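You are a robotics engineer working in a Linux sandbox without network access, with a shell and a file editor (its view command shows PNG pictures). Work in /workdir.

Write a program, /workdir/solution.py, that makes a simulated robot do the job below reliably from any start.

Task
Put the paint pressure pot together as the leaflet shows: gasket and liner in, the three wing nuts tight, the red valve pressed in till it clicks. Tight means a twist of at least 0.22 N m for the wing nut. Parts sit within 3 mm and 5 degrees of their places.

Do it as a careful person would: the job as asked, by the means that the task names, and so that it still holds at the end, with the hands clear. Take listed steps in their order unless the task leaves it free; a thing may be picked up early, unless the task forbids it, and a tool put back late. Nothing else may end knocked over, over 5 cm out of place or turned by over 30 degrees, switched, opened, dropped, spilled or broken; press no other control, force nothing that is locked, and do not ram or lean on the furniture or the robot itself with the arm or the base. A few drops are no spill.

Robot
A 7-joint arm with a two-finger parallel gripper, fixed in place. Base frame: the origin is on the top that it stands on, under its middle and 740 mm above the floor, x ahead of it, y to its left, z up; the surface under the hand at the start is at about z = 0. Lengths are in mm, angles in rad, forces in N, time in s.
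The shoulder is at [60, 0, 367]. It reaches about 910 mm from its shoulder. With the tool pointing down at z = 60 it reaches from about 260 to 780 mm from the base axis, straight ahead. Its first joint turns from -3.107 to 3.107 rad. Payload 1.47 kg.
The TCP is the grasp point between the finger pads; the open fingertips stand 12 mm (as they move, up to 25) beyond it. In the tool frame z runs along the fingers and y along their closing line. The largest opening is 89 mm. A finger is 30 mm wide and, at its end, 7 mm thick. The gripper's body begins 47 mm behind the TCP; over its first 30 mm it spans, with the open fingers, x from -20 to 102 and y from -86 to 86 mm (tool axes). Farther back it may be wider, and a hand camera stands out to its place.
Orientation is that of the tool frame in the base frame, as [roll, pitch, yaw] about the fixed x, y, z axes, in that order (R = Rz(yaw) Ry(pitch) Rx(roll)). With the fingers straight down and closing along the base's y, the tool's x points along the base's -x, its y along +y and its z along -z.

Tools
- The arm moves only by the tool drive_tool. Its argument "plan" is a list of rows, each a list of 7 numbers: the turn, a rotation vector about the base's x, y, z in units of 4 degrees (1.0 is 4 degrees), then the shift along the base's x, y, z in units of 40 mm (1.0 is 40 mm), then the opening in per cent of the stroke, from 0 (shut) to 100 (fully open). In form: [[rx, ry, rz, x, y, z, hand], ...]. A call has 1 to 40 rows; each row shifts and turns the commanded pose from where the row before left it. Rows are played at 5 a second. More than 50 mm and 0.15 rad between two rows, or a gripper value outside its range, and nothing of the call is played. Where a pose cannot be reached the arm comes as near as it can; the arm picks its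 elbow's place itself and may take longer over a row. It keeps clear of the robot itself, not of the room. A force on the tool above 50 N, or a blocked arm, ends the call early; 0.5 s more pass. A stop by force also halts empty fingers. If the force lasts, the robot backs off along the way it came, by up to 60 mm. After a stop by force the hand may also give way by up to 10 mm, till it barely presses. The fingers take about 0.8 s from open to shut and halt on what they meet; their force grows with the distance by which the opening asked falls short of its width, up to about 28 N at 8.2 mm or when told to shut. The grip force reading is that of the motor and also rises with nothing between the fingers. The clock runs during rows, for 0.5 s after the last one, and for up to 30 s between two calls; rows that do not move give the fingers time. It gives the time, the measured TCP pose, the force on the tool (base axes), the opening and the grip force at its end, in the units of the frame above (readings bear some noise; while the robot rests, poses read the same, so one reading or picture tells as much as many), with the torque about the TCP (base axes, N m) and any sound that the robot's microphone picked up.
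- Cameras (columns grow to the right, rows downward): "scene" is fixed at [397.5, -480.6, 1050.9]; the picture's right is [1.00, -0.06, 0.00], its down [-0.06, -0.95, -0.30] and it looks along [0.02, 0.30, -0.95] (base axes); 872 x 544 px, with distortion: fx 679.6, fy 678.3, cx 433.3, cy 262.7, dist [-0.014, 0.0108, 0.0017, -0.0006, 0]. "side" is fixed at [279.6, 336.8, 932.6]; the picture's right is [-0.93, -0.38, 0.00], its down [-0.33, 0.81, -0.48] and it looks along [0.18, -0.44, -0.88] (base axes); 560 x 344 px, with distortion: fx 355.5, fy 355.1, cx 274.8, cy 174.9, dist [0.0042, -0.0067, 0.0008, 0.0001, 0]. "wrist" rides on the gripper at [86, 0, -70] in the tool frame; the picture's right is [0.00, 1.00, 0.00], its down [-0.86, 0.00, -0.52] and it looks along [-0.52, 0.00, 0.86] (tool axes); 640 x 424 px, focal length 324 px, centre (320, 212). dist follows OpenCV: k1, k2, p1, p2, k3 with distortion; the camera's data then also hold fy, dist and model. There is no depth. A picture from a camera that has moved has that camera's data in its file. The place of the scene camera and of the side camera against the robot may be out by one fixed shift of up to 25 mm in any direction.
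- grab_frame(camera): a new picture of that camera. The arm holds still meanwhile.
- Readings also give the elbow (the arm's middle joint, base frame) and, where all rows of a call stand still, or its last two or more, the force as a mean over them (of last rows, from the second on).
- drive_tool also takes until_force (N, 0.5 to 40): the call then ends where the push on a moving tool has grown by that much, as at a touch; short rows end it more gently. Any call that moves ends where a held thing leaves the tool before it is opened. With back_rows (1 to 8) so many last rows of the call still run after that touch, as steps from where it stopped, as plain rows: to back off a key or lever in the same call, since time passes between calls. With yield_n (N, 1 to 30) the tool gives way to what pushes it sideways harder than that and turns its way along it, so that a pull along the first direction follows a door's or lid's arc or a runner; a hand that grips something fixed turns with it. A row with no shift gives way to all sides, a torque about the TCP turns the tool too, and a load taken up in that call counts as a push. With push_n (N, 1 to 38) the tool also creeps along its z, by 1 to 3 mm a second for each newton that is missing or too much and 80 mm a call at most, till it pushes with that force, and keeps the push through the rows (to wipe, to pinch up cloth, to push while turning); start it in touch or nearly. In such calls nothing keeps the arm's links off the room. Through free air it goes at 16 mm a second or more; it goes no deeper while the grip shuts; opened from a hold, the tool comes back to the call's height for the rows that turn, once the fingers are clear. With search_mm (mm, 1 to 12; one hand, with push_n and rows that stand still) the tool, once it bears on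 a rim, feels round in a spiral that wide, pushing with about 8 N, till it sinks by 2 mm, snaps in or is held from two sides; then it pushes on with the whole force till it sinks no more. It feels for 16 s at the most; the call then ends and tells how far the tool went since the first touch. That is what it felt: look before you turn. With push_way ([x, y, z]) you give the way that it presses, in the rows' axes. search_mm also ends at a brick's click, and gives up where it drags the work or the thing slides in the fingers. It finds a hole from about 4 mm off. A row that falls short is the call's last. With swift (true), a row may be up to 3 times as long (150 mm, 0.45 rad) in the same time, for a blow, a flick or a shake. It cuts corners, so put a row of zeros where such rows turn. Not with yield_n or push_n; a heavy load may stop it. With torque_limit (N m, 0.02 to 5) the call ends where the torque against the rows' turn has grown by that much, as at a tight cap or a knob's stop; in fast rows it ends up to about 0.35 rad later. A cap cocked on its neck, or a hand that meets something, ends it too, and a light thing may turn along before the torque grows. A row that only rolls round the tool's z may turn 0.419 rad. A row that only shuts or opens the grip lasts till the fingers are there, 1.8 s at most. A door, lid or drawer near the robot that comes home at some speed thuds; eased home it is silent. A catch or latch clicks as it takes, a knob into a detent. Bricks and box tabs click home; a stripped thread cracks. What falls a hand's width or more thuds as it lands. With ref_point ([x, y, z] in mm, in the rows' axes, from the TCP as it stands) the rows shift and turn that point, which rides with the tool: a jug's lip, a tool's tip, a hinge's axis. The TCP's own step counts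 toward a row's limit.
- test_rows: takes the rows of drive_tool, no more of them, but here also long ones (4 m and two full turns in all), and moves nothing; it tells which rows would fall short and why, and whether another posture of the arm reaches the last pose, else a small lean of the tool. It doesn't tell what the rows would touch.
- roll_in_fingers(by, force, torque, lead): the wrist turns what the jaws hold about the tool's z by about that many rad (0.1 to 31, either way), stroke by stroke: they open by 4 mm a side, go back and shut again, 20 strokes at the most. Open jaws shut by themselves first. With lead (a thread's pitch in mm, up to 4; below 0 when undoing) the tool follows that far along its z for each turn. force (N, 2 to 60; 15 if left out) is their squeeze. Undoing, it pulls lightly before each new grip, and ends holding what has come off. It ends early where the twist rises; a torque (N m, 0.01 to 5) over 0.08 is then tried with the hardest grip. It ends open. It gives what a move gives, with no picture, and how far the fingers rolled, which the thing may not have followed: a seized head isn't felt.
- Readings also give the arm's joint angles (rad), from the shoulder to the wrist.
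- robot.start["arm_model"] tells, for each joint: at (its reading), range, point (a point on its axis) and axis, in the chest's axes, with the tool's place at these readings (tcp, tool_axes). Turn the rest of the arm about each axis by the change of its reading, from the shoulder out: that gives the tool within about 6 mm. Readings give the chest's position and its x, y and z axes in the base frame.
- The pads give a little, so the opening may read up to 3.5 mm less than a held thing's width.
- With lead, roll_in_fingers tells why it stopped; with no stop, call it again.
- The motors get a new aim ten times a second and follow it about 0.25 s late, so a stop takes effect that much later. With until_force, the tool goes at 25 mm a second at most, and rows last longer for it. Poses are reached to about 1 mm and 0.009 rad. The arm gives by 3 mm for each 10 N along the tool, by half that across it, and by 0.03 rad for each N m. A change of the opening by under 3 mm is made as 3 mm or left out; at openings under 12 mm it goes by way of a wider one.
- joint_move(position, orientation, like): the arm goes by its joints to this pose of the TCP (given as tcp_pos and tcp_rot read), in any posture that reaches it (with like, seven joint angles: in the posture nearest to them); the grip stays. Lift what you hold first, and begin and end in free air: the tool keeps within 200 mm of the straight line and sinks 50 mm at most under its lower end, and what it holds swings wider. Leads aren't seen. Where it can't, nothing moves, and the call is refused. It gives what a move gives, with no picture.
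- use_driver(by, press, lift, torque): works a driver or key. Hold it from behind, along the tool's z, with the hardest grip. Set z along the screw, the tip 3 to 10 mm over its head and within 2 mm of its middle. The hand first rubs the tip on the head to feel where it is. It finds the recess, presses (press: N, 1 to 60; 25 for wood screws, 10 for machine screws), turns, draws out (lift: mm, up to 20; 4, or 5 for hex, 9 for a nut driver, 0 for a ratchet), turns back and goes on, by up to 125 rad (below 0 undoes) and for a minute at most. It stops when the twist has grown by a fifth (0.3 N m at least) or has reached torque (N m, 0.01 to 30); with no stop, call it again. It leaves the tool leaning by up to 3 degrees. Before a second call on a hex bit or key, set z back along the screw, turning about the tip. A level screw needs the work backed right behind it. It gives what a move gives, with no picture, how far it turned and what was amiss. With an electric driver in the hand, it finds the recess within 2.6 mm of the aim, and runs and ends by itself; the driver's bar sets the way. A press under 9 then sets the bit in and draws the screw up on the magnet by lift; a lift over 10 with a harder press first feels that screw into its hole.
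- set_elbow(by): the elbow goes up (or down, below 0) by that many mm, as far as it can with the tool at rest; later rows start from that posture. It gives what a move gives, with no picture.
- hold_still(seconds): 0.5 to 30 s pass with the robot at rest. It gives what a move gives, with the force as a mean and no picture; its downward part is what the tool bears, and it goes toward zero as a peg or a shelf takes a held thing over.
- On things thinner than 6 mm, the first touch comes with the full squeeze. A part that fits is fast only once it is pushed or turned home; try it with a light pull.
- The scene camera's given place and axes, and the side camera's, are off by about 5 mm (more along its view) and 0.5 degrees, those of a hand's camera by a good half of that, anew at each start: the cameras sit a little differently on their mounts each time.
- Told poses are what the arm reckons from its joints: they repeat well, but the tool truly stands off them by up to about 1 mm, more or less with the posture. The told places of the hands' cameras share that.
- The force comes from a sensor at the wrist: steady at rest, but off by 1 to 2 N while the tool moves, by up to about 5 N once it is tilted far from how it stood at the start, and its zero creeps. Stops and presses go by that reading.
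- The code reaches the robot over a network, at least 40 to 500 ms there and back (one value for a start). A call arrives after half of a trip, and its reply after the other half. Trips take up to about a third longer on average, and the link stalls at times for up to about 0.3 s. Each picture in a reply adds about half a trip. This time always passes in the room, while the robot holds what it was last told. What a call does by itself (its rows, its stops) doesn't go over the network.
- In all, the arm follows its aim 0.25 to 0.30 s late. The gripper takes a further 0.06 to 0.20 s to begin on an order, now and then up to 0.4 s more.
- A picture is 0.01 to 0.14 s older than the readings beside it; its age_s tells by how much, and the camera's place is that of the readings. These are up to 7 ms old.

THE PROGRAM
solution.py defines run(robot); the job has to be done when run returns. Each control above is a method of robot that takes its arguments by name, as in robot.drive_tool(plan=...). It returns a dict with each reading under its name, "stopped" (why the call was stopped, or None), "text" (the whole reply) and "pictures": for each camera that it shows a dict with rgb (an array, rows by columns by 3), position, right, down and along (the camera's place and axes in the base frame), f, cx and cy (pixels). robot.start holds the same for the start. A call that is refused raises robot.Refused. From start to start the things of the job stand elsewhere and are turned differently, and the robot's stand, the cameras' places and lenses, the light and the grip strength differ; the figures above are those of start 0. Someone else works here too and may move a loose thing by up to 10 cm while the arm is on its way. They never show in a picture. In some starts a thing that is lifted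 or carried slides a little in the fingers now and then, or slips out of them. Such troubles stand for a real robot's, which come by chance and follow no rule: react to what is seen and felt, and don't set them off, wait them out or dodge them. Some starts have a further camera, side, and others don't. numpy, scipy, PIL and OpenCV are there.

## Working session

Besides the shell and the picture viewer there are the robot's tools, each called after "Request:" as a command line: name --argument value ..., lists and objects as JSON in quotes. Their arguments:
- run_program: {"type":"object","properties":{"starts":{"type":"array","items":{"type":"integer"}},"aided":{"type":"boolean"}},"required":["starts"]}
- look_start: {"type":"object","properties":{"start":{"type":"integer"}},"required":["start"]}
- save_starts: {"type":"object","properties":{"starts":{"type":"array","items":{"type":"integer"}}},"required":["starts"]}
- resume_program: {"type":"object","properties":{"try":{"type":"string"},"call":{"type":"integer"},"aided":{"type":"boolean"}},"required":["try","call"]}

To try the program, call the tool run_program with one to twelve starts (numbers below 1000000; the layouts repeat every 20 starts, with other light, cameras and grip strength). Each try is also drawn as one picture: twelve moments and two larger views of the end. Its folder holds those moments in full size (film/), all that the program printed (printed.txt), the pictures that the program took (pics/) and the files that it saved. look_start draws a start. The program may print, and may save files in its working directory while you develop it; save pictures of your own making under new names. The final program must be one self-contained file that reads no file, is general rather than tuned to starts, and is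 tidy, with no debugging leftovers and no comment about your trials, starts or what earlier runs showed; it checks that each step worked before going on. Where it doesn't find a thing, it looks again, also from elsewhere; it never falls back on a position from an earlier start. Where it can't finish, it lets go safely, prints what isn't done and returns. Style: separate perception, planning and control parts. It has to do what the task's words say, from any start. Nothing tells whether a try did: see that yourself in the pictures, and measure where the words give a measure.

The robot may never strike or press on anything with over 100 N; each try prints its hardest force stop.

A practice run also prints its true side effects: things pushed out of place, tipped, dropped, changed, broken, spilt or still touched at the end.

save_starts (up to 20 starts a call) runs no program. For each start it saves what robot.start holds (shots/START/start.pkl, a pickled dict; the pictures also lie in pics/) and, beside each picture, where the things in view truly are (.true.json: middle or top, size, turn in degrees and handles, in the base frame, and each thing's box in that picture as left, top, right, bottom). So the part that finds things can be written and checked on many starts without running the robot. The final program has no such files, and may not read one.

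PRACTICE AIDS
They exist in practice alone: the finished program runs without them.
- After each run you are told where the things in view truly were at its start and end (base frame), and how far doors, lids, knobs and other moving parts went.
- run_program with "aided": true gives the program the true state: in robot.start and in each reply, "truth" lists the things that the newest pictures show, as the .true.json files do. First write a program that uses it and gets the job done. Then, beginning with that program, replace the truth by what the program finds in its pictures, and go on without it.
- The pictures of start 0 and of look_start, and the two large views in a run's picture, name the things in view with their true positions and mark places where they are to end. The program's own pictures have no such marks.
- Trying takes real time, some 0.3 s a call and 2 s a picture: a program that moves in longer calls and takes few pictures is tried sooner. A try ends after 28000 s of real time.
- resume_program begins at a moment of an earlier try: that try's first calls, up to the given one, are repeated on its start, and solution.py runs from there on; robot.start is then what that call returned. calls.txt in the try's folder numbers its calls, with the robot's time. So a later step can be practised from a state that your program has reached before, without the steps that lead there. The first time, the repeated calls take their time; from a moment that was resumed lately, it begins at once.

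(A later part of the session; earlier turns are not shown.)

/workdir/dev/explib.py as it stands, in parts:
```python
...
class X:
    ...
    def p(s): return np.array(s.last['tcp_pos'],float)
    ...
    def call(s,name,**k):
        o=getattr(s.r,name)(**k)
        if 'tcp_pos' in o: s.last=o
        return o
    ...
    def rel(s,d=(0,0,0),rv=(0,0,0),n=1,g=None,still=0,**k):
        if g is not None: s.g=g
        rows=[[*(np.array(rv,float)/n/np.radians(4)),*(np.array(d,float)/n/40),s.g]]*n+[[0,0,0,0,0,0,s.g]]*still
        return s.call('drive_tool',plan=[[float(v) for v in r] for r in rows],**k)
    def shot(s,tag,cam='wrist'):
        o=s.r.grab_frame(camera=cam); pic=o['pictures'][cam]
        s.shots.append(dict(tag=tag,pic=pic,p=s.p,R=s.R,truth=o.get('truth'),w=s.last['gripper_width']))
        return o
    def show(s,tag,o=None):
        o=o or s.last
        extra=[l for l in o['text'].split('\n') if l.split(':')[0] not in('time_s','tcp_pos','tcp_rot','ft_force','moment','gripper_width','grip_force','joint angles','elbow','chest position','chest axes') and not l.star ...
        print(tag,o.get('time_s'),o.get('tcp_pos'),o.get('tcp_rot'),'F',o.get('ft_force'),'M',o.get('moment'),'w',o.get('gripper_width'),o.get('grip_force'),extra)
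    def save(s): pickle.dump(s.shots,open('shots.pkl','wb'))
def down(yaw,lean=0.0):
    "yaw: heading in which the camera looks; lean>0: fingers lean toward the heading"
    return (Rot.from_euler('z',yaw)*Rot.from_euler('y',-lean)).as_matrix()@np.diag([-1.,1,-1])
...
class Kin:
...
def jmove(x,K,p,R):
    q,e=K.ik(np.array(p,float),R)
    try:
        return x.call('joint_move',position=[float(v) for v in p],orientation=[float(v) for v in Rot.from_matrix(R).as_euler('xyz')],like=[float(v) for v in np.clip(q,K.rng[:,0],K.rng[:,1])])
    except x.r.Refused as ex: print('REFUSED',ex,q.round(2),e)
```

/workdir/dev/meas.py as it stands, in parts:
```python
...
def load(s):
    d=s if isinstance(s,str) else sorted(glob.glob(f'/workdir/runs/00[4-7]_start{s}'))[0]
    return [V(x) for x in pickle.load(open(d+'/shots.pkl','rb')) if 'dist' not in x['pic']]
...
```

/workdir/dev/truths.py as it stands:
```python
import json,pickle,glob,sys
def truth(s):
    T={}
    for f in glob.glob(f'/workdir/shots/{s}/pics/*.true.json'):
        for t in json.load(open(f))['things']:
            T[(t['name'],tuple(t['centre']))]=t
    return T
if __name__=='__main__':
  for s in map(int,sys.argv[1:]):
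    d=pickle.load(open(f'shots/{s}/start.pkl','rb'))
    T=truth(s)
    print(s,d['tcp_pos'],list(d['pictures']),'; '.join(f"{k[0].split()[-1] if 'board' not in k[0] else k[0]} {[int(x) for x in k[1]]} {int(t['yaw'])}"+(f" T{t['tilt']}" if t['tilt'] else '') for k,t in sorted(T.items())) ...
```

View /workdir/start0/pics/000_scene.png

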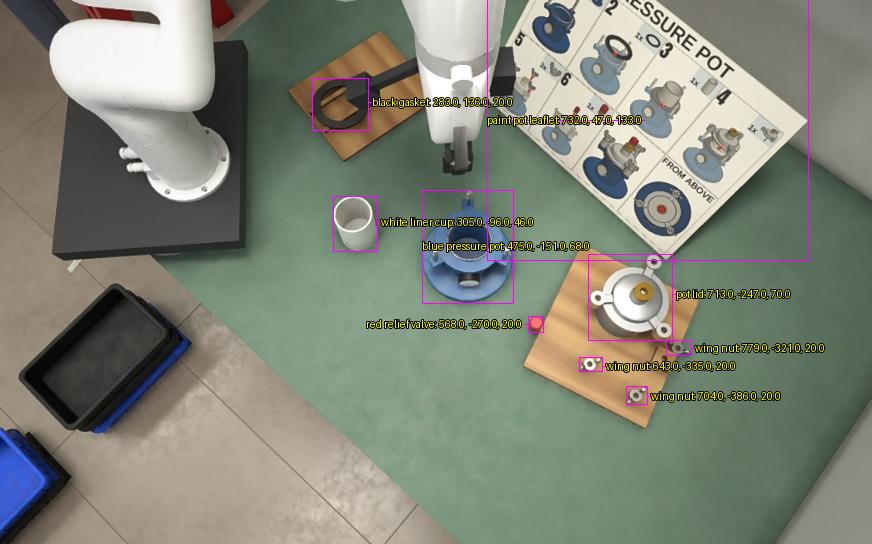

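```bash
cd /workdir && sed -n '/^def run/,$p' solution.py; tail -30 runs/013_start0/printed.txt | cut -c1-400; tail -20 runs/013_start0/calls.txt | cut -c1-200; sed -n '/^def /,$p' dev/m2.py | head -80
```

```text
def run(robot):
    np.set_printoptions(suppress=True)
    x=X(robot); rad=np.radians; x.g=55; K=Kin(pickle.load(open('/workdir/shots/0/start.pkl','rb')))
    def tru(n,cam='wrist'):
        o=x.shot(n,cam); print('  TRUE',[(t['centre'],t['yaw'],t['foot_top_z']) for t in o['truth'] if t['name'].endswith((n,'pot')) and t['centre'][2]>50])
    def sh(t): o=x.last; print(t,o['time_s'],o['tcp_pos'],o['tcp_rot'][2],o['ft_force'],o['moment'][2],o['gripper_width'],o['joint angles'][2],(o['stopped'] or '')[:50],[l for l in o['text'].split('\n') if 'sound' in l or 'heard' in l])
    pot=np.array([473.95,-150.87,0]); st=pot+58*np.array([np.cos(rad(-33.4)),np.sin(rad(-33.4)),0])+[0.4,-0.3,0]
    n=np.array([643.2,-335,0]); R=down(rad(20)); x.go(x.p+[0,0,20]); jmove(x,K,n+[0,0,200],R); x.rel([0,0,-163.5],n=5,g=40); x.rel(g=0,still=2); x.rel([0,0,160],n=6)
    jmove(x,K,st+[0,0,190],down(rad(-22-90))); sh('over'); x.rel([0,0,-22],n=2); tru('nut')
    x.rel([0,0,-20],n=10,until_force=3); sh('touch'); tru('nut')
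    for i in range(14):
        o=x.rel([0,0,-0.625],[0,0,-np.pi],n=12,torque_limit=0.15); sh('turn')
        if o['stopped']: break
        if i%3==0: tru('nut')
        x.rel(g=55); x.rel([0,0,146.5-x.p[2] if i==0 else 0.625],[0,0,np.pi],n=8); x.rel(g=0)
    tru('nut')
    for i in range(16):
        x.rel(rv=[0,0,-0.07],n=2,still=2); sh('tight')
        if i%4==3: tru('nut')
        if x.last['moment'][2]>0.5: break
    x.save()
turn 95.0 [523.3, -182.4, 146.2] -1.955 [-1.5, 2.5, 3.2] 0.03 18.0 -0.487  []
turn 103.5 [523.4, -182.4, 145.5] -1.962 [-0.1, 3.2, -0.4] 0.03 18.0 -0.469  []
turn 111.5 [523.4, -182.2, 145.2] -1.96 [0.1, 2.9, -0.3] 0.03 18.0 -0.459  []
  TRUE [([475.0, -151.0, 68.0], -3.0, [0.0, 136.0]), ([523.0, -183.0, 135.0], 67.0, [124.0, 147.0])]
turn 119.4 [523.3, -182.8, 144.8] -1.956 [-0.2, 0.3, -0.2] 0.0 18.0 -0.489  []
turn 127.3 [523.4, -182.7, 144.2] -1.956 [0.2, 0.5, -0.1] -0.01 18.0 -0.469  []
turn 135.3 [523.1, -182.7, 144.4] -1.96 [-1.4, 2.1, 3.0] 0.03 18.0 -0.459  []
  TRUE [([475.0, -151.0, 68.0], -3.0, [0.0, 136.0]), ([523.0, -183.0, 133.0], -114.0, [122.0, 145.0])]
turn 144.7 [523.3, -182.6, 143.7] -1.533 [0.3, 0.2, -0.1] -0.05 18.0 -0.377 stopped in row 12: the torque grew by the amount a []
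  TRUE [([475.0, -151.0, 68.0], -3.0, [0.0, 136.0]), ([523.0, -183.0, 133.0], 90.0, [121.0, 144.0])]
tight 146.2 [523.3, -182.6, 143.7] -1.599 [0.3, -0.2, -0.3] 0.05 18.0 -0.387  []
tight 147.7 [523.3, -182.6, 143.7] -1.663 [0.4, 0.1, 0.0] 0.07 18.0 -0.4  []
tight 149.1 [523.3, -182.7, 143.6] -1.74 [0.0, -0.6, -0.4] 0.06 18.0 -0.412  []
tight 150.8 [523.3, -182.7, 143.6] -1.805 [0.1, -0.1, -0.6] 0.06 18.0 -0.424  []
  TRUE [([475.0, -151.0, 68.0], -3.0, [0.0, 136.0]), ([523.0, -183.0, 133.0], 75.0, [121.0, 144.0])]
tight 152.3 [523.3, -182.7, 143.6] -1.878 [0.3, -0.2, -0.3] 0.05 18.0 -0.436  []
tight 153.7 [523.3, -182.7, 143.6] -1.951 [0.2, -0.5, -0.5] 0.05 18.0 -0.45  []
tight 155.3 [523.3, -182.7, 143.6] -2.019 [-0.2, -0.2, -0.2] 0.06 18.0 -0.463  []
tight 156.7 [523.3, -182.7, 143.6] -2.086 [-0.3, -0.2, -0.2] 0.08 18.0 -0.473  []
  TRUE [([475.0, -151.0, 68.0], -3.0, [0.0, 136.0]), ([523.0, -183.0, 133.0], 59.0, [121.0, 144.0])]
tight 158.3 [523.4, -182.7, 143.6] -2.161 [0.3, -0.7, -0.4] 0.09 18.0 -0.487  []
tight 159.7 [523.4, -182.8, 143.6] -2.225 [0.0, -0.2, -0.4] 0.09 18.0 -0.497  []
tight 161.1 [523.4, -182.8, 143.6] -2.293 [0.2, -0.5, -0.4] 0.1 18.0 -0.51  []
tight 162.5 [523.4, -182.8, 143.6] -2.363 [0.6, -0.5, 0.0] 0.09 18.0 -0.522  []
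  TRUE [([475.0, -151.0, 68.0], -3.0, [0.0, 136.0]), ([523.0, -183.0, 133.0], 43.0, [121.0, 144.0])]
tight 164.2 [523.4, -182.8, 143.6] -2.438 [0.2, -0.5, -0.3] 0.02 18.0 -0.536  []
tight 165.6 [523.4, -182.8, 143.6] -2.508 [0.3, -0.1, -0.3] 0.11 18.0 -0.548  []
tight 167.1 [523.4, -182.9, 143.6] -2.579 [0.0, 0.1, -0.3] 0.1 18.0 -0.562  []
tight 168.5 [523.4, -182.9, 143.6] -2.649 [-0.2, -0.3, -0.6] 0.09 18.0 -0.574  []
  TRUE [([475.0, -151.0, 68.0], -3.0, [0.0, 136.0]), ([523.0, -183.0, 133.0], 26.0, [121.0, 144.0])]
112 146.2 s drive_tool
113 147.7 s drive_tool
114 149.1 s drive_tool
115 150.8 s drive_tool
116 150.8 s grab_frame
117 152.3 s drive_tool
118 153.7 s drive_tool
119 155.3 s drive_tool
120 156.7 s drive_tool
121 156.8 s grab_frame
122 158.3 s drive_tool
123 159.7 s drive_tool
124 161.1 s drive_tool
125 162.5 s drive_tool
126 162.6 s grab_frame
127 164.2 s drive_tool
128 165.6 s drive_tool
129 167.1 s drive_tool
130 168.5 s drive_tool
131 168.6 s grab_frame
def inview(v,c,dmax): 
    q=apply(inverse(v.T),c); u=v.proj(c)
    return 60<q[2]<dmax and abs(u[0]-320)<290 and (25<u[1]<250 or (abs(u[0]-320)<80 and 25<u[1]<400))
def collect(name,off,dmax,ok=lambda t:t['tilt']==0,starts=ALL,nmax=5):
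    sets=[]
    for s in starts:
        for t in tr(D[s],name):
            if not ok(t): continue
            R=rot(EZ*t['yaw']*DEG)@rot(EX*t['tilt']*DEG); vs=sorted([v for v in D[s] if inview(v,t['centre'],dmax)],key=lambda v:norm(v.T[:3,3]-t['centre']))[:nmax]
            if len(vs)>=2: sets.append([vs,pose(np.array(t['centre'])-R@off,R)])
    return sets
ims=[]; which=sys.argv[1:]
if 'lid' in which:
    def build(p):
        return [Lathe([(0,p['zc']),(p['rc'],p['zc']),(p['rc'],0),(p['rf'],0),(p['rf'],p['hf']),(p['rd'],p['hf']),(p['rd'],p['hd']),(p['rn'],p['hn']),(p['rn'],p['zb']),(0,p['zb'])],GREY),tube(p['rh'],p['rb'],p['zb'],p['zt'],BRASS),tube(0,p['rt'],p['zt0'],12,GREY)]+three(lambda F:[block(33,50,p['wr'],6,p['hr'],GREY,F)])+three(lambda F:[tube(p['rli'],p['rl'],p['zl0'],p['zl'],GREY,F)],p['R'])
    P=dict(zc=11,rc=30,rf=48,hf=7,rd=36,hd=17,rn=11.5,hn=24,zb=38,rh=4.5,rb=12,zt=50,rt=3,zt0=-66,wr=10,hr=15,rli=4.6,rl=10,zl0=0,zl=22,R=58)
    sets=collect('lid',np.array([0,10,-8]),330,lambda t:t['tilt'] in(0,180))
    m,B=joint(build,P,3.5,sets,(6,5,4,3,3,2,2,2),[50,50,.1,1e-2,1e-2,1],cal=False,quiet=True)
    print([(round(T[2,3],1),round(tilt(T)/DEG,1)) for v,T in sets].__repr__().replace('np.float64',''))
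    ims+=[overlay(v,[(m,sets[k][1])],480) for k,v in((0,sets[0][0][0]),(0,sets[0][0][2]),(1,sets[1][0][0]),(3,sets[3][0][0]))]
if 'nut' in which:
    def build(p):
        w=[(p['x0'],p['z0']),(p['x1'],p['z1']),(p['x2'],p['z2']),(p['x3'],p['z3']),(p['x4'],p['z4']),(p['x5'],p['h']-.2)]
        return [tube(p['ri'],p['ro'],0,p['h'],GREY)]+[Prism(w,p['w'],GREY,spin(a)) for a in(0,np.pi)]
    P=dict(ri=4,ro=8.5,h=12,x0=8,z0=2,x1=17,z1=11,x2=18.5,z2=19,x3=16,z3=23,x4=12,z4=22,x5=7,w=3.6)
    sets=collect('nut',np.array([0,0,11.5]),300)
    m,B=joint(build,P,1.5,sets,(4,3,3,2,2,2,1.5),[50,50,.3,1e-4,1e-4,1],cal=False,quiet=True)
    print(len(sets),np.array([T[2,3] for v,T in sets]))
    ims+=[overlay(v,[(m,st[1])],480) for st in sets[1:3] for v in st[0][:4]]
if 'valve' in which:
    def build(p):
        return [Lathe([(0,0),(p['rs'],0),(p['rs'],p['zs']),(p['rb'],p['zs']),(p['rb'],p['zb']),(0,p['zb'])],BRASS),Lathe([(0,p['zb']),(p['rc'],p['zb']),(p['rc'],p['zc']),(p['rt'],p['zt']),(0,p['zt'])],RED)]
    P=dict(rs=4,zs=10,rb=8.5,zb=24,rc=10,zc=38,rt=8,zt=40)
    sets=collect('valve',np.array([0,0,20]),300)
    m,B=joint(build,P,1.5,sets,(4,3,3,2,2,2,1.5),[50,50,.03,1e-4,1e-4,1e-4],cal=False,quiet=True)
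    ims+=[overlay(v,[(m,sets[0][1])],480) for v in sets[0][0][:4]]
if 'cup' in which:
    build=lambda p:[Lathe([(0,0),(p['r0'],0),(p['r1'],p['h']),(p['r2'],p['h']),(p['r3'],p['f']),(0,p['f'])],GREY)]
    sets=collect('cup',np.array([0,0,46]),350); m,B=joint(build,dict(r0=28,r1=29,h=91,r2=26.5,r3=26,f=3),3,sets,(4,3,3,2,2,2),[50,50,.03,1e-4,1e-4,1e-4],cal=False,quiet=True)
    ims+=[overlay(v,[(m,sets[0][1])],480) for v in sets[0][0][:2]]
if 'gasket' in which:
    build=lambda p:[tube(p['ri'],p['ro'],p['z0'],p['h'],BLACK)]
    sets=collect('gasket',np.array([0,0,3]),350); m,B=joint(build,dict(ri=34,ro=48,z0=0,h=5),3,sets,(4,3,3,2,2,2),[50,50,.003,1e-4,1e-4,1e-4],cal=False,quiet=True)
    ims+=[overlay(v,[(m,sets[0][1])],480) for v in sets[0][0][:1]]
if 'boards' in which:
    build=lambda p:[block(-p['a'],p['a'],p['b'],0,8,WOOD),tube(p['ri'],p['ro'],8,p['h'],GREY,pose((p['sx'],p['sy'],0))),block(-p['c'],p['c'],2*p['c'],8,p['hb'],WOOD,pose((p['bx'],p['by'],0)))]
    sets=collect('lid board',np.array([0,0,39]),520,starts=[12,27,35,39,23,29,36],nmax=9); m,B=joint(build,dict(a=100,b=220,ri=29,ro=39,h=78,sx=0,sy=38,c=14,hb=20,bx=85,by=-10),5,sets,(8,6,4,3,3,2,2,2),[50,50,.003,1e-4,1e-4,1],cal=False,quiet=True)
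    ims+=[overlay(v,[(m,sets[0][1])],480) for v in sets[0][0][-2:]]
    build=lambda p:[block(-p['a'],p['a'],p['b'],0,8,WOOD)]+[block(s*p['x']-p['w'],s*p['x']+p['w'],p['l'],8,17,WOOD,pose((0,p['y'],0))) for s in(-1,1)]
    sets=collect('gasket board',np.array([0,0,9]),520); m,B=joint(build,dict(a=85,b=200,x=21,w=3,l=96,y=-45),5,sets,(6,4,3,3,2,2,2),[50,50,.003,1e-4,1e-4,1],cal=False,quiet=True)
    ims+=[overlay(v,[(m,sets[0][1])],480) for v in sets[0][0][:1]]
    build=lambda p:[Prism([(p['y0'],p['z0']),(p['y1'],0),(p['y1'],p['h'])],p['w'],GREY,spin(np.pi/2))]
    sets=collect('leaflet',np.array([0,0,133]),520); m,B=joint(build,dict(y0=-96,z0=3,y1=58,h=263,w=420),10,sets,(14,12,8,6,4,3,3,2),[.2,.2,.003,1e-5,1e-5,1],cal=False,quiet=True)
    ims+=[overlay(v,[(m,sets[0][1])],480) for v in sets[0][0][2:4]]
mont(ims,'tmp/a.jpg',4,480)
```

```bash
cd /workdir && python3 dev/truths.py $(seq 0 19)
```

```text
0 [449.7, -110.4, 366.7] ['scene', 'wrist', 'side'] gasket [283, 136, 20] -57; pot [475, -151, 68] -3; leaflet [732, 47, 133] -50; lid [713, -247, 70] -32; valve [568, -270, 20] 96; cup [305, -96, 46] 152; nut [643, -335, 20] -160; nut [704, -386, 20] 33; nut [779, -321, 20] 147
1 [335.6, -297.3, 370.6] ['scene', 'wrist', 'side'] gasket [189, 110, 20] -33; pot [395, -88, 68] 38; lid board [586, -217, 39] -48; lid [602, -215, 70] 136; valve [369, -255, 20] 70; cup [251, 237, 54] -122; nut [274, -42, 12] -13; nut [496, -337, 12] -126; nut [527, -371, 12] -155
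2 [364.1, -119.3, 380.3] ['scene', 'wrist', 'side'] gasket [143, 275, 20] -6; pot [453, 333, 68] -11; lid [693, 327, 70] -9; valve [538, 219, 20] -106; cup [336, 181, 46] 65; nut [593, 306, 20] -122; nut [693, 171, 20] 97; nut [742, 223, 20] 46
3 [423.1, -134.2, 328.3] ['scene', 'wrist', 'side'] gasket [224, 196, 20] -66; pot [441, -26, 68] -119; lid board [629, -226, 39] -45; lid [646, -145, 68] -26 T4; valve [412, -255, 20] -163; cup [389, 144, 49] 98 T10; nut [576, -279, 20] 55; nut [603, -399, 12] -70; nut [625, -314, 20] -163
4 [392.3, -54.5, 373.8] ['scene', 'wrist', 'side'] gasket [184, 144, 20] 5; pot [491, 100, 68] -87; lid [764, 204, 70] -5; valve [679, 261, 28] 156; cup [335, 128, 46] -43; nut [560, 277, 12] 62; nut [739, 18, 12] 145; nut [818, 76, 20] 60
5 [282.7, -247.7, 372.3] ['scene', 'wrist', 'side'] gasket [237, 134, 20] -43; pot [425, -80, 68] 5; lid [699, -228, 70] -45; valve [774, -357, 20] 82; cup [502, 90, 46] -125; nut [483, -230, 12] 8; nut [612, -315, 20] 55; nut [658, -361, 20] 20
6 [335.4, -366.2, 385.8] ['scene', 'wrist', 'side'] gasket [223, 95, 20] -47; pot [424, -162, 68] -34; lid [681, -276, 70] -51; valve [769, -347, 20] -45; cup [324, -41, 46] 120; nut [591, -368, 20] 160; nut [606, -148, 12] 29; nut [628, -405, 20] 14
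7 [453.7, -91.6, 335.4] ['scene', 'wrist', 'side'] gasket [180, 196, 20] -33; pot [468, 135, 68] -13; lid [766, 277, 50] 144 T57; valve [542, 16, 20] 164; cup [259, 312, 54] -91; nut [711, 117, 20] 101; nut [759, 62, 12] 78; nut [853, 50, 12] 164
8 [311.7, -309.8, 329.1] ['scene', 'wrist', 'side'] gasket [181, 148, 20] -51; pot [332, -10, 68] -88; lid board [594, -191, 39] -45; lid [628, -157, 70] -45; valve [613, -15, 20] -128; cup [282, 293, 50] -2 T11; nut [559, -226, 20] -27; nut [608, -280, 20] -21; nut [627, -374, 12] 51
9 [314.2, -346.5, 380.9] ['scene', 'wrist', 'side'] gasket [224, 195, 20] -53; pot [433, -10, 68] 166; lid [668, -195, 70] -45; valve [674, -324, 28] 76; cup [288, 322, 54] 147; nut [457, -299, 12] 14; nut [595, -365, 12] 107; nut [607, -305, 20] 138
10 [402.9, 192.9, 410.7] ['scene', 'wrist', 'side'] gasket [283, 52, 20] -43; pot [436, -92, 68] 45; gasket board [314, 85, 9] -43; lid [699, -228, 70] -45; valve [523, -247, 20] -51; cup [496, 138, 46] -54; nut [618, -281, 20] -79; nut [658, -361, 20] 20; nut [758, -369, 12] -22
11 [449.7, -110.8, 347.0] ['scene', 'wrist', 'side'] gasket [149, 303, 20] -26; pot [451, 294, 68] -154; lid [705, 333, 70] 0; valve [622, 209, 28] 154; cup [329, 140, 46] 24; nut [657, 433, 12] -92; nut [711, 162, 13] -98 T10; nut [751, 211, 20] -65
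12 [453.4, -95.1, 327.9] ['scene', 'wrist', 'side'] gasket [214, 104, 20] -38; pot [392, -53, 68] 163; lid board [629, -227, 39] -45; leaflet [625, 183, 133] -47; lid [585, 12, 58] -177 T180; valve [757, -256, 20] -146; cup [380, 336, 46] 117; nut [544, -315, 12] 2; nut [591, -458, 12] -6; nut [623, -327, 20] 21
13 [466.5, 23.7, 377.8] ['scene', 'wrist', 'side'] gasket [278, 98, 20] -66; pot [530, -43, 68] -101; gasket board [320, 116, 9] -66; leaflet [747, 95, 133] -42; lid [728, -268, 70] -44; valve [642, -229, 28] -158; cup [349, 216, 54] -85; nut [585, -203, 12] 169; nut [626, -359, 20] -17; nut [716, -393, 20] 123
14 [322.5, -357.9, 331.5] ['scene', 'wrist', 'side'] gasket [192, 176, 20] -32; pot [393, 30, 68] 159; lid [587, -117, 70] -44; valve [650, -304, 20] -75; cup [248, 336, 50] 173 T12; nut [525, -261, 20] -69; nut [527, -192, 20] 173; nut [718, -86, 12] -77
15 [412.8, -209.2, 364.7] ['scene', 'wrist', 'side'] gasket [152, 262, 20] -74; pot [340, 65, 68] -46; lid board [572, -154, 39] -53; lid [589, -111, 65] 29 T57; valve [441, -9, 20] 28; cup [423, 166, 46] 118; nut [512, -199, 20] 47; nut [532, 55, 12] -50; nut [551, -252, 20] 12
16 [435.1, -157.5, 383.0] ['scene', 'wrist', 'side'] gasket [236, 79, 20] -38; pot [390, -129, 68] -79; lid board [571, -263, 39] -49; lid [600, -208, 70] -26; valve [561, -83, 20] 135; cup [311, 242, 49] 135 T10; nut [543, -326, 20] -104; nut [572, -367, 20] 110; nut [681, -327, 8] -135 T90
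17 [257.5, -268.5, 409.0] ['scene', 'wrist', 'side'] gasket [194, 140, 20] -9; pot [441, -120, 68] 143; lid [663, -192, 70] -45; valve [726, -125, 20] 62; cup [425, 91, 46] -101; nut [554, -303, 20] 165; nut [623, -326, 20] 20; nut [840, -263, 12] 55
18 [214.9, -376.3, 320.5] ['scene', 'wrist', 'side'] gasket [238, 74, 20] -75; pot [303, -255, 68] 117; lid board [293, -486, 39] -95; leaflet [539, -227, 133] -87; lid [341, -490, 70] -95; valve [234, -414, 28] -115; cup [220, -100, 46] -50; nut [198, -553, 20] -179; nut [246, -519, 20] -13; nut [318, -639, 12] 110
19 [165.4, -373.5, 401.6] ['scene', 'wrist', 'side'] gasket [234, -33, 20] -94; pot [265, -327, 68] -88; lid [339, -554, 70] 6 T1; valve [356, -455, 20] -106; cup [430, -119, 46] 104; nut [162, -649, 12] 92; nut [235, -648, 20] 55; nut [419, -412, 12] -145
```

```bash
cd /workdir && cat dev/explib.py > solution.py && cat >> solution.py <<'EOF'
def run(robot):
    np.set_printoptions(suppress=True)
    x=X(robot); rad=np.radians; x.g=0; K=Kin(pickle.load(open('/workdir/shots/0/start.pkl','rb')))
    def tru(n,cam='wrist'):
        o=x.shot(n,cam); print('  TRUE',[(t['centre'],t['yaw'],t['foot_top_z']) for t in o['truth'] if t['name'].endswith((n,'pot','lid')) and t['centre'][2]>50])
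    def sh(t): o=x.last; print(t,o['time_s'],o['tcp_pos'],o['tcp_rot'][2],o['ft_force'],o['moment'][2],o['gripper_width'],o['joint angles'][6],(o['stopped'] or '')[:50],[l for l in o['text'].split('\n') if 'sound' in l or 'heard' in l])
    done=False
    for k in range(4):
        x.rel(g=55); x.rel([0,0,147.5-x.p[2]],[0,0,np.pi+(0.6 if k==0 else 0)],n=10); x.rel(g=0); x.call('hold_still',seconds=0.5); sh('grip')
        for i in range(20):
            x.rel(rv=[0,0,-np.pi/20],n=2); x.call('hold_still',seconds=0.5); sh('tight')
            if i%5==4: tru('nut')
            if x.last['moment'][2]>0.45: done=True; break
        if done: break
    tru('nut')
    x.rel(g=55); sh('open'); x.rel([0,0,60],n=3); tru('nut')
    v=np.array([567.5,-270,0]); R=down(rad(140)); jmove(x,K,v+[0,0,200],R); x.rel([0,0,-155],n=5,g=40); sh('at'); x.rel(g=0,still=2); sh('grip'); x.rel([0,0,180],n=6); tru('valve')
    pot=np.array([473.95,-150.87,0]); jmove(x,K,pot+[0,0,225],R); x.rel([0,0,-28],n=2); tru('valve')
    x.rel([0,0,-20],n=10,until_force=3); x.show('touch'); tru('valve')
    for i in range(14):
        x.rel([0,0,-1],n=1,still=2); x.show('press')
        if x.last['ft_force'][2]>30: break
    tru('valve')
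    x.save()
EOF
```

```text
(no output)
```

Request:
resume_program --try "013_start0" --call 131 --aided true

```text
start 0: the program ran to its end; ended at 401 s after 221 calls; force stops 0; side effects: pot valve is still touched; picture: runs/014_start0/film.png
truly, at the start (base frame, mm): blue pressure pot middle [475.0, -151.0, 68.0], turned -3.0 degrees; black gasket middle [283.0, 136.0, 20.0], turned -57.0 degrees; white liner cup middle [305.0, -96.0, 46.0], turned 152.0 degrees; pot lid middle [713.0, -247.0, 70.0], turned -32.0 degrees; red relief valve middle [568.0, -270.0, 20.0], turned 96.0 degrees; wing nut middle [779.0, -321.0, 20.0], turned 147.0 degrees; wing nut middle [643.0, -335.0, 20.0], turned -160.0 degrees; wing nut middle [704.0, -386.0, 20.0], turned 33.0 degrees; paint pot leaflet middle [732.0, 47.0, 133.0], turned -50.0 degrees
truly, at the end (base frame, mm): blue pressure pot middle [475.0, -151.0, 68.0], turned -3.0 degrees; black gasket middle [475.0, -151.0, 95.0], turned -62.0 degrees; pot lid middle [475.0, -141.0, 89.0], turned -3.0 degrees; red relief valve middle [475.0, -151.0, 157.0], turned 96.0 degrees; wing nut middle [779.0, -321.0, 20.0], turned 147.0 degrees; wing nut middle [523.0, -183.0, 130.0], turned 41.0 degrees; wing nut middle [704.0, -386.0, 20.0], turned 33.0 degrees; lid board middle [688.0, -288.0, 39.0], turned -32.0 degrees; paint pot leaflet middle [732.0, 47.0, 133.0], turned -50.0 degrees; gasket board middle [321.0, 161.0, 9.0], turned -57.0 degrees
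.01] w 19.5 28.0 ["stopped in row 7: the force on the tool changed by as much as was asked; the commanded pose now lies on the row's line, as far along as the tool got"]
  TRUE [([475.0, -151.0, 68.0], -3.0, [0.0, 136.0]), ([475.0, -140.0, 90.0], -3.0, [30.0, 149.0]), ([475.0, -151.0, 162.0], 96.0, [142.0, 182.0])]
press 384.7 [474.7, -151.1, 187.3] [-3.136, -0.004, -0.7] F [2.8, -0.6, 0.6] M [0.0, -0.08, 0.01] w 19.5 27.6 ['mean force: [2.56, -0.35, 0.4]']
press 385.9 [474.5, -151.1, 187.1] [-3.136, -0.004, -0.7] F [2.9, -0.2, 0.3] M [0.02, -0.11, 0.0] w 19.5 27.7 ['mean force: [3.04, -0.4, 0.51]']
press 387.2 [474.4, -151.0, 185.5] [-3.136, -0.004, -0.7] F [3.0, -0.6, 0.3] M [0.02, -0.12, 0.0] w 19.5 27.7 ['mean force: [2.99, -0.41, 0.56]']
press 388.4 [474.7, -150.9, 184.5] [-3.138, 0.0, -0.7] F [1.3, -0.4, -0.3] M [0.01, -0.03, 0.0] w 19.5 28.1 ['mean force: [1.54, -0.43, -0.17]']
press 389.6 [474.5, -151.2, 183.7] [-3.138, -0.004, -0.7] F [2.8, -0.7, -0.4] M [0.01, -0.09, 0.01] w 19.5 27.8 ['mean force: [2.61, -0.61, -0.37]']
press 390.9 [474.4, -151.0, 182.6] [-3.138, -0.002, -0.7] F [2.7, 0.1, 1.4] M [0.01, -0.06, 0.0] w 19.5 27.7 ['mean force: [2.02, -0.05, 1.26]']
press 392.1 [474.5, -151.1, 182.4] [-3.14, 0.0, -0.699] F [0.1, 0.5, 4.6] M [0.01, 0.02, 0.01] w 19.5 27.6 ['mean force: [0.31, 0.44, 4.5]']
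press 393.3 [474.5, -151.1, 182.4] [-3.14, 0.0, -0.701] F [0.3, 0.4, 4.5] M [0.0, 0.05, 0.01] w 19.5 27.8 ['mean force: [0.32, 0.37, 4.49]']
press 394.5 [474.7, -151.3, 182.3] [-3.14, 0.002, -0.701] F [-0.7, 0.8, 6.6] M [0.01, 0.09, 0.0] w 19.5 27.9 ['mean force: [-0.76, 0.8, 6.63]']
press 395.7 [474.6, -151.3, 182.2] [-3.138, -0.002, -0.699] F [-0.3, 0.9, 8.0] M [0.01, 0.07, 0.01] w 19.5 27.5 ['mean force: [-0.19, 1.0, 8.06]']
press 397.0 [474.7, -151.3, 182.2] [-3.138, -0.002, -0.699] F [-1.0, 1.4, 10.0] M [0.04, 0.08, 0.0] w 19.5 28.2 ['mean force: [-0.98, 1.39, 10.14]']
press 398.2 [474.9, -151.2, 182.1] [-3.14, -0.002, -0.701] F [-1.9, 0.4, 11.8] M [0.02, 0.13, 0.01] w 19.5 28.2 ['mean force: [-1.87, 0.39, 12.01]']
press 399.4 [475.0, -151.4, 182.1] [-3.138, 0.0, -0.699] F [-2.9, 2.0, 14.3] M [0.07, 0.18, 0.01] w 19.5 28.2 ['mean force: [-2.89, 1.97, 14.24]']
press 400.6 [475.2, -151.4, 182.0] [-3.138, 0.0, -0.699] F [-4.0, 2.5, 16.5] M [0.08, 0.2, 0.0] w 19.5 27.8 ['mean force: [-4.0, 2.54, 16.5]']
  TRUE [([475.0, -151.0, 68.0], -3.0, [0.0, 136.0]), ([475.0, -141.0, 89.0], -3.0, [31.0, 147.0]), ([475.0, -151.0, 157.0], 96.0, [137.0, 177.0])]
```

```bash
cd /workdir && head -n -16 runs/014_start0/printed.txt | cut -c1-220
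```

```text
grip 175.0 [523.2, -182.5, 148.1] 1.091 [0.2, 0.1, 0.6] 0.01 16.8 -1.431  []
tight 177.2 [523.2, -182.5, 148.1] 0.93 [0.1, -0.4, -0.1] -0.01 16.8 -1.281  []
tight 179.3 [523.3, -182.5, 148.1] 0.773 [0.0, -0.6, -0.1] -0.01 16.8 -1.133  []
tight 181.4 [523.3, -182.5, 148.0] 0.62 [-0.2, -0.2, 0.1] 0.0 16.8 -0.99  []
tight 183.6 [523.4, -182.6, 148.0] 0.461 [0.1, -0.4, -0.2] -0.01 16.8 -0.841  []
tight 185.6 [523.4, -182.6, 148.0] 0.306 [0.3, -0.1, -0.2] 0.0 16.8 -0.696  []
  TRUE [([475.0, -151.0, 68.0], -3.0, [0.0, 136.0]), ([476.0, -141.0, 89.0], -4.0, [31.0, 147.0]), ([523.0, -183.0, 133.0], -4.0, [121.0, 144.0])]
tight 187.9 [523.4, -182.6, 148.0] 0.146 [0.8, -0.5, -0.2] 0.0 16.8 -0.55  []
tight 190.0 [523.4, -182.7, 147.9] -0.009 [-0.1, -0.5, -0.1] -0.02 16.8 -0.405  []
tight 192.2 [523.4, -182.7, 147.9] -0.167 [0.1, -0.5, -0.2] -0.01 16.8 -0.258  []
tight 194.3 [523.4, -182.8, 147.9] -0.326 [0.1, -0.5, 0.1] 0.01 16.8 -0.112  []
tight 196.4 [523.4, -182.8, 147.8] -0.48 [0.1, -0.3, -0.3] -0.02 16.8 0.031  []
  TRUE [([475.0, -151.0, 68.0], -3.0, [0.0, 136.0]), ([476.0, -141.0, 89.0], -4.0, [31.0, 147.0]), ([523.0, -183.0, 132.0], -49.0, [121.0, 144.0])]
tight 198.6 [523.4, -182.9, 147.8] -0.635 [0.1, 0.0, -0.1] 0.0 16.8 0.173  []
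tight 200.7 [523.4, -183.0, 147.8] -0.792 [-0.2, -0.1, -0.3] -0.02 16.8 0.318  []
tight 202.8 [523.4, -183.0, 147.7] -0.951 [-0.1, -0.5, -0.3] 0.0 16.8 0.461  []
tight 205.0 [523.3, -183.0, 147.7] -1.11 [0.1, -0.4, -0.5] -0.01 16.8 0.607  []
tight 207.1 [523.3, -183.1, 147.7] -1.269 [0.0, -0.3, -0.1] 0.0 16.8 0.752  []
  TRUE [([475.0, -151.0, 68.0], -3.0, [0.0, 136.0]), ([476.0, -141.0, 89.0], -4.0, [31.0, 147.0]), ([523.0, -183.0, 132.0], -95.0, [121.0, 144.0])]
tight 209.3 [523.2, -183.1, 147.7] -1.419 [0.2, -0.2, -0.3] -0.01 16.8 0.89  []
tight 211.4 [523.2, -183.1, 147.6] -1.585 [0.3, -3.0, -0.3] 0.0 16.8 1.042  []
tight 213.5 [523.2, -183.1, 147.6] -1.737 [0.9, -2.9, -0.5] 0.0 16.8 1.182  []
tight 215.6 [523.0, -183.3, 147.4] -1.893 [0.4, -0.7, -0.8] -0.01 16.8 1.323  []
tight 217.7 [523.0, -183.2, 147.4] -2.052 [0.1, -0.4, -0.6] -0.01 16.8 1.47  []
  TRUE [([475.0, -151.0, 68.0], -3.0, [0.0, 136.0]), ([476.0, -141.0, 89.0], -3.0, [31.0, 147.0]), ([523.0, -183.0, 132.0], -139.0, [121.0, 144.0])]
grip 224.3 [522.9, -182.8, 147.9] 1.092 [0.2, -0.4, -0.4] 0.0 16.8 -1.429  []
tight 226.4 [523.0, -182.7, 147.9] 0.93 [0.1, -0.3, -0.5] 0.0 16.8 -1.278  []
tight 228.6 [523.0, -182.7, 147.9] 0.773 [0.1, -0.4, -0.7] -0.02 16.8 -1.131  []
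tight 230.7 [523.0, -182.7, 147.8] 0.621 [0.2, -0.1, -0.4] 0.0 16.8 -0.988  []
tight 232.8 [523.0, -182.7, 147.8] 0.465 [0.3, -0.1, -0.4] -0.04 16.8 -0.841  []
tight 234.9 [523.0, -182.7, 147.8] 0.307 [0.2, 0.0, -0.5] -0.01 16.8 -0.695  []
  TRUE [([475.0, -151.0, 68.0], -3.0, [0.0, 136.0]), ([476.0, -141.0, 89.0], -3.0, [31.0, 147.0]), ([523.0, -183.0, 132.0], 176.0, [120.0, 143.0])]
tight 237.1 [523.1, -182.7, 147.7] 0.148 [0.2, -0.1, -0.7] 0.01 16.8 -0.548  []
tight 239.3 [523.1, -182.7, 147.7] -0.009 [0.0, -0.1, -0.6] -0.01 16.8 -0.401  []
tight 241.4 [523.1, -182.7, 147.7] -0.168 [0.3, -0.4, -0.7] 0.0 16.8 -0.253  []
tight 243.5 [523.1, -182.8, 147.7] -0.323 [0.0, -0.3, -0.4] 0.01 16.8 -0.112  []
tight 245.6 [523.1, -182.8, 147.6] -0.48 [-0.2, -0.2, -0.4] -0.02 16.8 0.035  []
  TRUE [([475.0, -151.0, 68.0], -3.0, [0.0, 136.0]), ([476.0, -141.0, 89.0], -4.0, [31.0, 147.0]), ([523.0, -183.0, 132.0], 130.0, [120.0, 143.0])]
tight 247.9 [523.1, -182.8, 147.6] -0.635 [-0.1, 0.0, -0.4] 0.01 16.8 0.178  []
tight 250.0 [523.2, -182.8, 147.6] -0.796 [0.0, -0.1, -0.9] -0.02 16.8 0.326  []
tight 252.1 [523.2, -182.8, 147.5] -0.953 [-0.2, -0.2, -0.6] -0.01 16.8 0.471  []
tight 254.3 [523.2, -182.8, 147.5] -1.108 [-0.3, -0.2, -0.4] 0.01 16.8 0.613  []
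tight 256.4 [523.2, -182.9, 147.5] -1.265 [-0.2, 0.0, -0.7] -0.01 16.8 0.756  []
  TRUE [([475.0, -151.0, 68.0], -3.0, [0.0, 136.0]), ([476.0, -141.0, 89.0], -4.0, [31.0, 147.0]), ([523.0, -183.0, 132.0], 86.0, [120.0, 143.0])]
tight 258.6 [523.2, -182.9, 147.4] -1.424 [-0.1, -0.2, -0.5] 0.0 16.8 0.901  []
tight 260.7 [523.2, -182.9, 147.4] -1.581 [0.3, 0.1, -0.7] -0.03 16.8 1.045  []
tight 262.8 [523.2, -182.9, 147.4] -1.733 [0.0, -0.1, -0.6] 0.01 16.8 1.183  []
tight 264.9 [523.1, -182.8, 147.4] -1.892 [0.1, 0.0, -0.8] -0.02 16.8 1.326  []
tight 267.1 [523.0, -182.8, 147.4] -2.051 [-0.1, -0.3, -0.6] 0.0 16.8 1.471  []
  TRUE [([475.0, -151.0, 68.0], -3.0, [0.0, 136.0]), ([476.0, -141.0, 89.0], -4.0, [31.0, 147.0]), ([523.0, -183.0, 131.0], 41.0, [120.0, 143.0])]
grip 273.9 [522.9, -183.3, 147.9] 1.093 [-0.1, -0.1, -0.5] 0.0 16.8 -1.429  []
tight 276.1 [522.9, -183.3, 147.8] 0.934 [-0.1, -0.1, -0.5] 0.0 16.8 -1.281  []
tight 278.2 [522.9, -183.3, 147.8] 0.777 [0.0, 0.1, -0.9] -0.01 16.8 -1.134  []
tight 280.3 [522.8, -183.2, 147.8] 0.616 [-0.2, 0.1, -0.7] 0.01 16.8 -0.984  []
tight 282.4 [522.8, -183.2, 147.8] 0.461 [0.3, 0.0, -0.8] 0.01 16.8 -0.841  []
tight 284.5 [522.8, -183.2, 147.7] 0.304 [0.0, -0.3, -0.5] 0.0 16.8 -0.695  []
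  TRUE [([475.0, -151.0, 68.0], -3.0, [0.0, 136.0]), ([476.0, -141.0, 89.0], -4.0, [31.0, 147.0]), ([523.0, -183.0, 131.0], -5.0, [120.0, 143.0])]
tight 286.8 [522.8, -183.1, 147.7] 0.152 [-0.1, -0.3, -0.4] 0.0 16.8 -0.553  []
tight 288.9 [522.8, -183.1, 147.7] -0.007 [0.0, -0.3, -0.6] -0.02 16.8 -0.405  []
tight 291.0 [522.8, -183.1, 147.6] -0.168 [-0.2, -0.3, -0.2] 0.01 16.8 -0.257  []
tight 293.1 [522.9, -183.0, 147.6] -0.323 [-0.1, 0.1, -0.3] 0.02 16.8 -0.112  []
tight 295.2 [522.9, -183.0, 147.6] -0.482 [0.1, 0.0, -0.5] -0.02 16.8 0.035  []
  TRUE [([475.0, -151.0, 68.0], -3.0, [0.0, 136.0]), ([476.0, -141.0, 89.0], -4.0, [31.0, 147.0]), ([523.0, -183.0, 131.0], -50.0, [120.0, 143.0])]
tight 297.4 [522.9, -183.0, 147.5] -0.641 [0.2, -0.2, -0.5] 0.01 16.8 0.182  []
tight 299.6 [523.0, -183.0, 147.5] -0.794 [0.1, -0.2, -0.4] -0.02 16.8 0.323  []
tight 301.7 [523.0, -182.9, 147.5] -0.956 [0.2, -0.4, -0.4] 0.01 16.8 0.473  []
tight 303.8 [523.0, -182.9, 147.4] -1.106 [-0.1, -0.5, -0.3] 0.0 16.8 0.613  []
tight 305.9 [523.1, -182.9, 147.4] -1.265 [0.2, -0.2, -0.3] 0.01 16.8 0.756  []
  TRUE [([475.0, -151.0, 68.0], -3.0, [0.0, 136.0]), ([476.0, -141.0, 89.0], -4.0, [31.0, 147.0]), ([523.0, -183.0, 131.0], -94.0, [119.0, 142.0])]
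tight 308.2 [523.1, -183.0, 147.4] -1.421 [0.2, -0.2, -0.8] -0.01 16.8 0.899  []
tight 310.3 [523.1, -182.5, 147.1] -1.583 [0.4, -0.2, -0.6] -0.01 16.8 1.047  []
tight 312.4 [523.2, -182.5, 147.1] -1.735 [0.3, -0.4, -0.2] 0.01 16.8 1.185  []
tight 315.3 [523.2, -182.5, 147.1] -1.894 [0.9, -0.8, -0.7] -0.02 16.8 1.33  []
tight 317.6 [523.2, -182.5, 147.1] -2.049 [1.2, -0.8, -3.5] 0.0 16.8 1.471  []
  TRUE [([475.0, -151.0, 68.0], -3.0, [0.0, 136.0]), ([476.0, -141.0, 89.0], -4.0, [31.0, 147.0]), ([523.0, -183.0, 131.0], -139.0, [119.0, 142.0])]
grip 324.9 [523.2, -182.2, 146.8] 1.091 [-1.2, 0.4, -0.3] 0.0 16.8 -1.422  []
tight 327.0 [523.3, -182.3, 146.8] 0.932 [0.2, -0.2, -0.6] -0.03 16.8 -1.274  []
tight 329.3 [523.4, -182.3, 146.8] 0.777 [0.3, -0.2, -0.4] -0.01 16.8 -1.131  []
tight 331.4 [523.4, -182.4, 146.8] 0.615 [0.4, 0.0, -0.6] -0.01 16.8 -0.979  []
tight 333.5 [523.5, -182.5, 146.7] 0.463 [0.5, -0.2, -0.4] -0.02 16.8 -0.84  []
tight 335.6 [523.5, -182.6, 146.7] 0.302 [0.4, -0.5, -0.5] -0.01 16.8 -0.689  []
  TRUE [([475.0, -151.0, 68.0], -3.0, [0.0, 136.0]), ([476.0, -141.0, 89.0], -4.0, [31.0, 147.0]), ([523.0, -183.0, 131.0], 175.0, [119.0, 142.0])]
tight 337.9 [523.5, -182.7, 146.7] 0.147 [2.8, -1.3, -0.5] 0.04 16.8 -0.548  []
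tight 340.0 [523.4, -182.8, 146.6] -0.011 [2.6, -1.1, -0.6] 0.02 16.8 -0.401  []
tight 342.1 [523.4, -182.9, 146.6] -0.164 [0.3, -0.6, -0.4] 0.0 16.8 -0.258  []
tight 344.2 [523.4, -183.0, 146.6] -0.323 [0.2, -0.3, -0.6] -0.01 16.8 -0.112  []
tight 346.3 [523.4, -183.1, 146.5] -0.48 [0.2, -0.3, -0.6] 0.0 16.8 0.033  []
  TRUE [([475.0, -151.0, 68.0], -3.0, [0.0, 136.0]), ([476.0, -141.0, 89.0], -4.0, [31.0, 147.0]), ([523.0, -183.0, 131.0], 131.0, [119.0, 142.0])]
tight 348.6 [523.4, -183.0, 146.6] -0.637 [0.2, -0.4, -0.5] 0.02 16.8 0.178  []
tight 350.7 [523.4, -183.0, 146.6] -0.797 [0.1, -2.8, -0.6] 0.03 16.8 0.326  []
tight 352.9 [523.3, -183.1, 146.5] -0.953 [0.0, -3.2, -0.5] 0.03 16.8 0.469  []
tight 355.0 [523.3, -183.1, 146.5] -1.106 [-0.1, -2.9, -0.4] 0.02 16.8 0.613  []
tight 357.1 [523.2, -183.1, 146.5] -1.271 [0.5, -3.3, -0.2] 0.03 16.8 0.763  []
  TRUE [([475.0, -151.0, 68.0], -3.0, [0.0, 136.0]), ([476.0, -141.0, 89.0], -3.0, [31.0, 148.0]), ([523.0, -183.0, 130.0], 85.0, [119.0, 142.0])]
tight 359.3 [523.1, -183.1, 146.5] -1.424 [-0.1, -2.5, -0.5] 0.03 16.8 0.902  []
tight 361.4 [523.0, -183.0, 146.5] -1.58 [-0.2, -2.5, -0.4] 0.03 16.8 1.047  []
tight 363.5 [523.0, -183.0, 146.4] -1.737 [0.5, -2.8, -0.2] 0.05 16.8 1.19  []
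tight 365.9 [523.0, -182.9, 146.4] -1.895 [-0.1, -2.7, -0.3] 0.06 16.8 1.335  []
tight 368.1 [522.9, -182.9, 146.4] -2.051 [0.0, -3.1, -0.4] 0.06 16.8 1.477  []
  TRUE [([475.0, -151.0, 68.0], -3.0, [0.0, 136.0]), ([475.0, -140.0, 90.0], -3.0, [30.0, 149.0]), ([523.0, -183.0, 130.0], 41.0, [119.0, 142.0])]
  TRUE [([475.0, -151.0, 68.0], -3.0, [0.0, 136.0]), ([475.0, -140.0, 90.0], -3.0, [30.0, 149.0]), ([523.0, -183.0, 130.0], 41.0, [119.0, 142.0])]
open 369.6 [522.9, -182.9, 146.4] -2.051 [0.1, -0.1, -0.5] 0.0 48.8 1.478  []
  TRUE [([475.0, -151.0, 68.0], -3.0, [0.0, 136.0]), ([475.0, -140.0, 90.0], -3.0, [30.0, 149.0]), ([523.0, -183.0, 130.0], 41.0, [119.0, 142.0])]
at 375.2 [567.5, -270.5, 45.2] -0.7 [-0.1, -0.1, -0.3] 0.0 36.0 0.19  []
grip 376.8 [567.5, -270.4, 45.2] -0.7 [0.1, 0.0, -0.1] 0.01 19.5 0.19  []
  TRUE [([475.0, -151.0, 68.0], -3.0, [0.0, 136.0]), ([475.0, -140.0, 90.0], -3.0, [30.0, 149.0]), ([567.0, -270.0, 200.0], 96.0, [180.0, 220.0])]
  TRUE [([475.0, -151.0, 68.0], -3.0, [0.0, 136.0]), ([475.0, -140.0, 90.0], -3.0, [30.0, 149.0]), ([474.0, -151.0, 172.0], 96.0, [151.0, 192.0])]
touch 383.4 [475.1, -151.0, 186.9] [-3.138, 0.0, -0.7] F [1.3, -0.6, -1.2] M [0.03, -0.06, 0.01] w 19.5 28.0 ["stopped in row 7: the force on the tool changed by as much as was asked; the commanded pose now lies on the r
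```

```bash
cd /workdir && cat dev/explib.py > solution.py && cat >> solution.py <<'EOF'
def run(robot):
    np.set_printoptions(suppress=True)
    x=X(robot); rad=np.radians; x.g=0; K=Kin(pickle.load(open('/workdir/shots/0/start.pkl','rb')))
    def tru(n,cam='wrist'):
        o=x.shot(n,cam); print('  TRUE',[(t['centre'],t['yaw'],t['tilt'],t['foot_top_z']) for t in o['truth'] if t['name'].endswith((n,'pot','lid')) and t['centre'][2]>50])
    def sh(t): o=x.last; print(t,o['time_s'],o['tcp_pos'],o['tcp_rot'][2],o['ft_force'],o['moment'][2],o['gripper_width'],o['joint angles'][6],(o['stopped'] or '')[:50],[l for l in o['text'].split('\n') if 'sound' in l or 'heard' in l])
    for i in range(10):
        x.rel([0,0,-1],n=1,still=2); x.show('press'); print(list(x.last))
        if x.last['ft_force'][2]>30: break
    tru('valve')
    x.rel([0,0,8],n=4,still=2); x.show('up')
    x.rel([0,0,3],n=3,still=2); x.show('up'); tru('valve')
    x.rel(g=50); x.rel([0,0,50],n=3); tru('valve')
    st=np.array([523.1,-182.8,0])
    jmove(x,K,st+[0,0,230],down(rad(-22-90)+np.pi)); sh('over');tru('nut')
    x.save()
EOF
```

```text
(no output)
```

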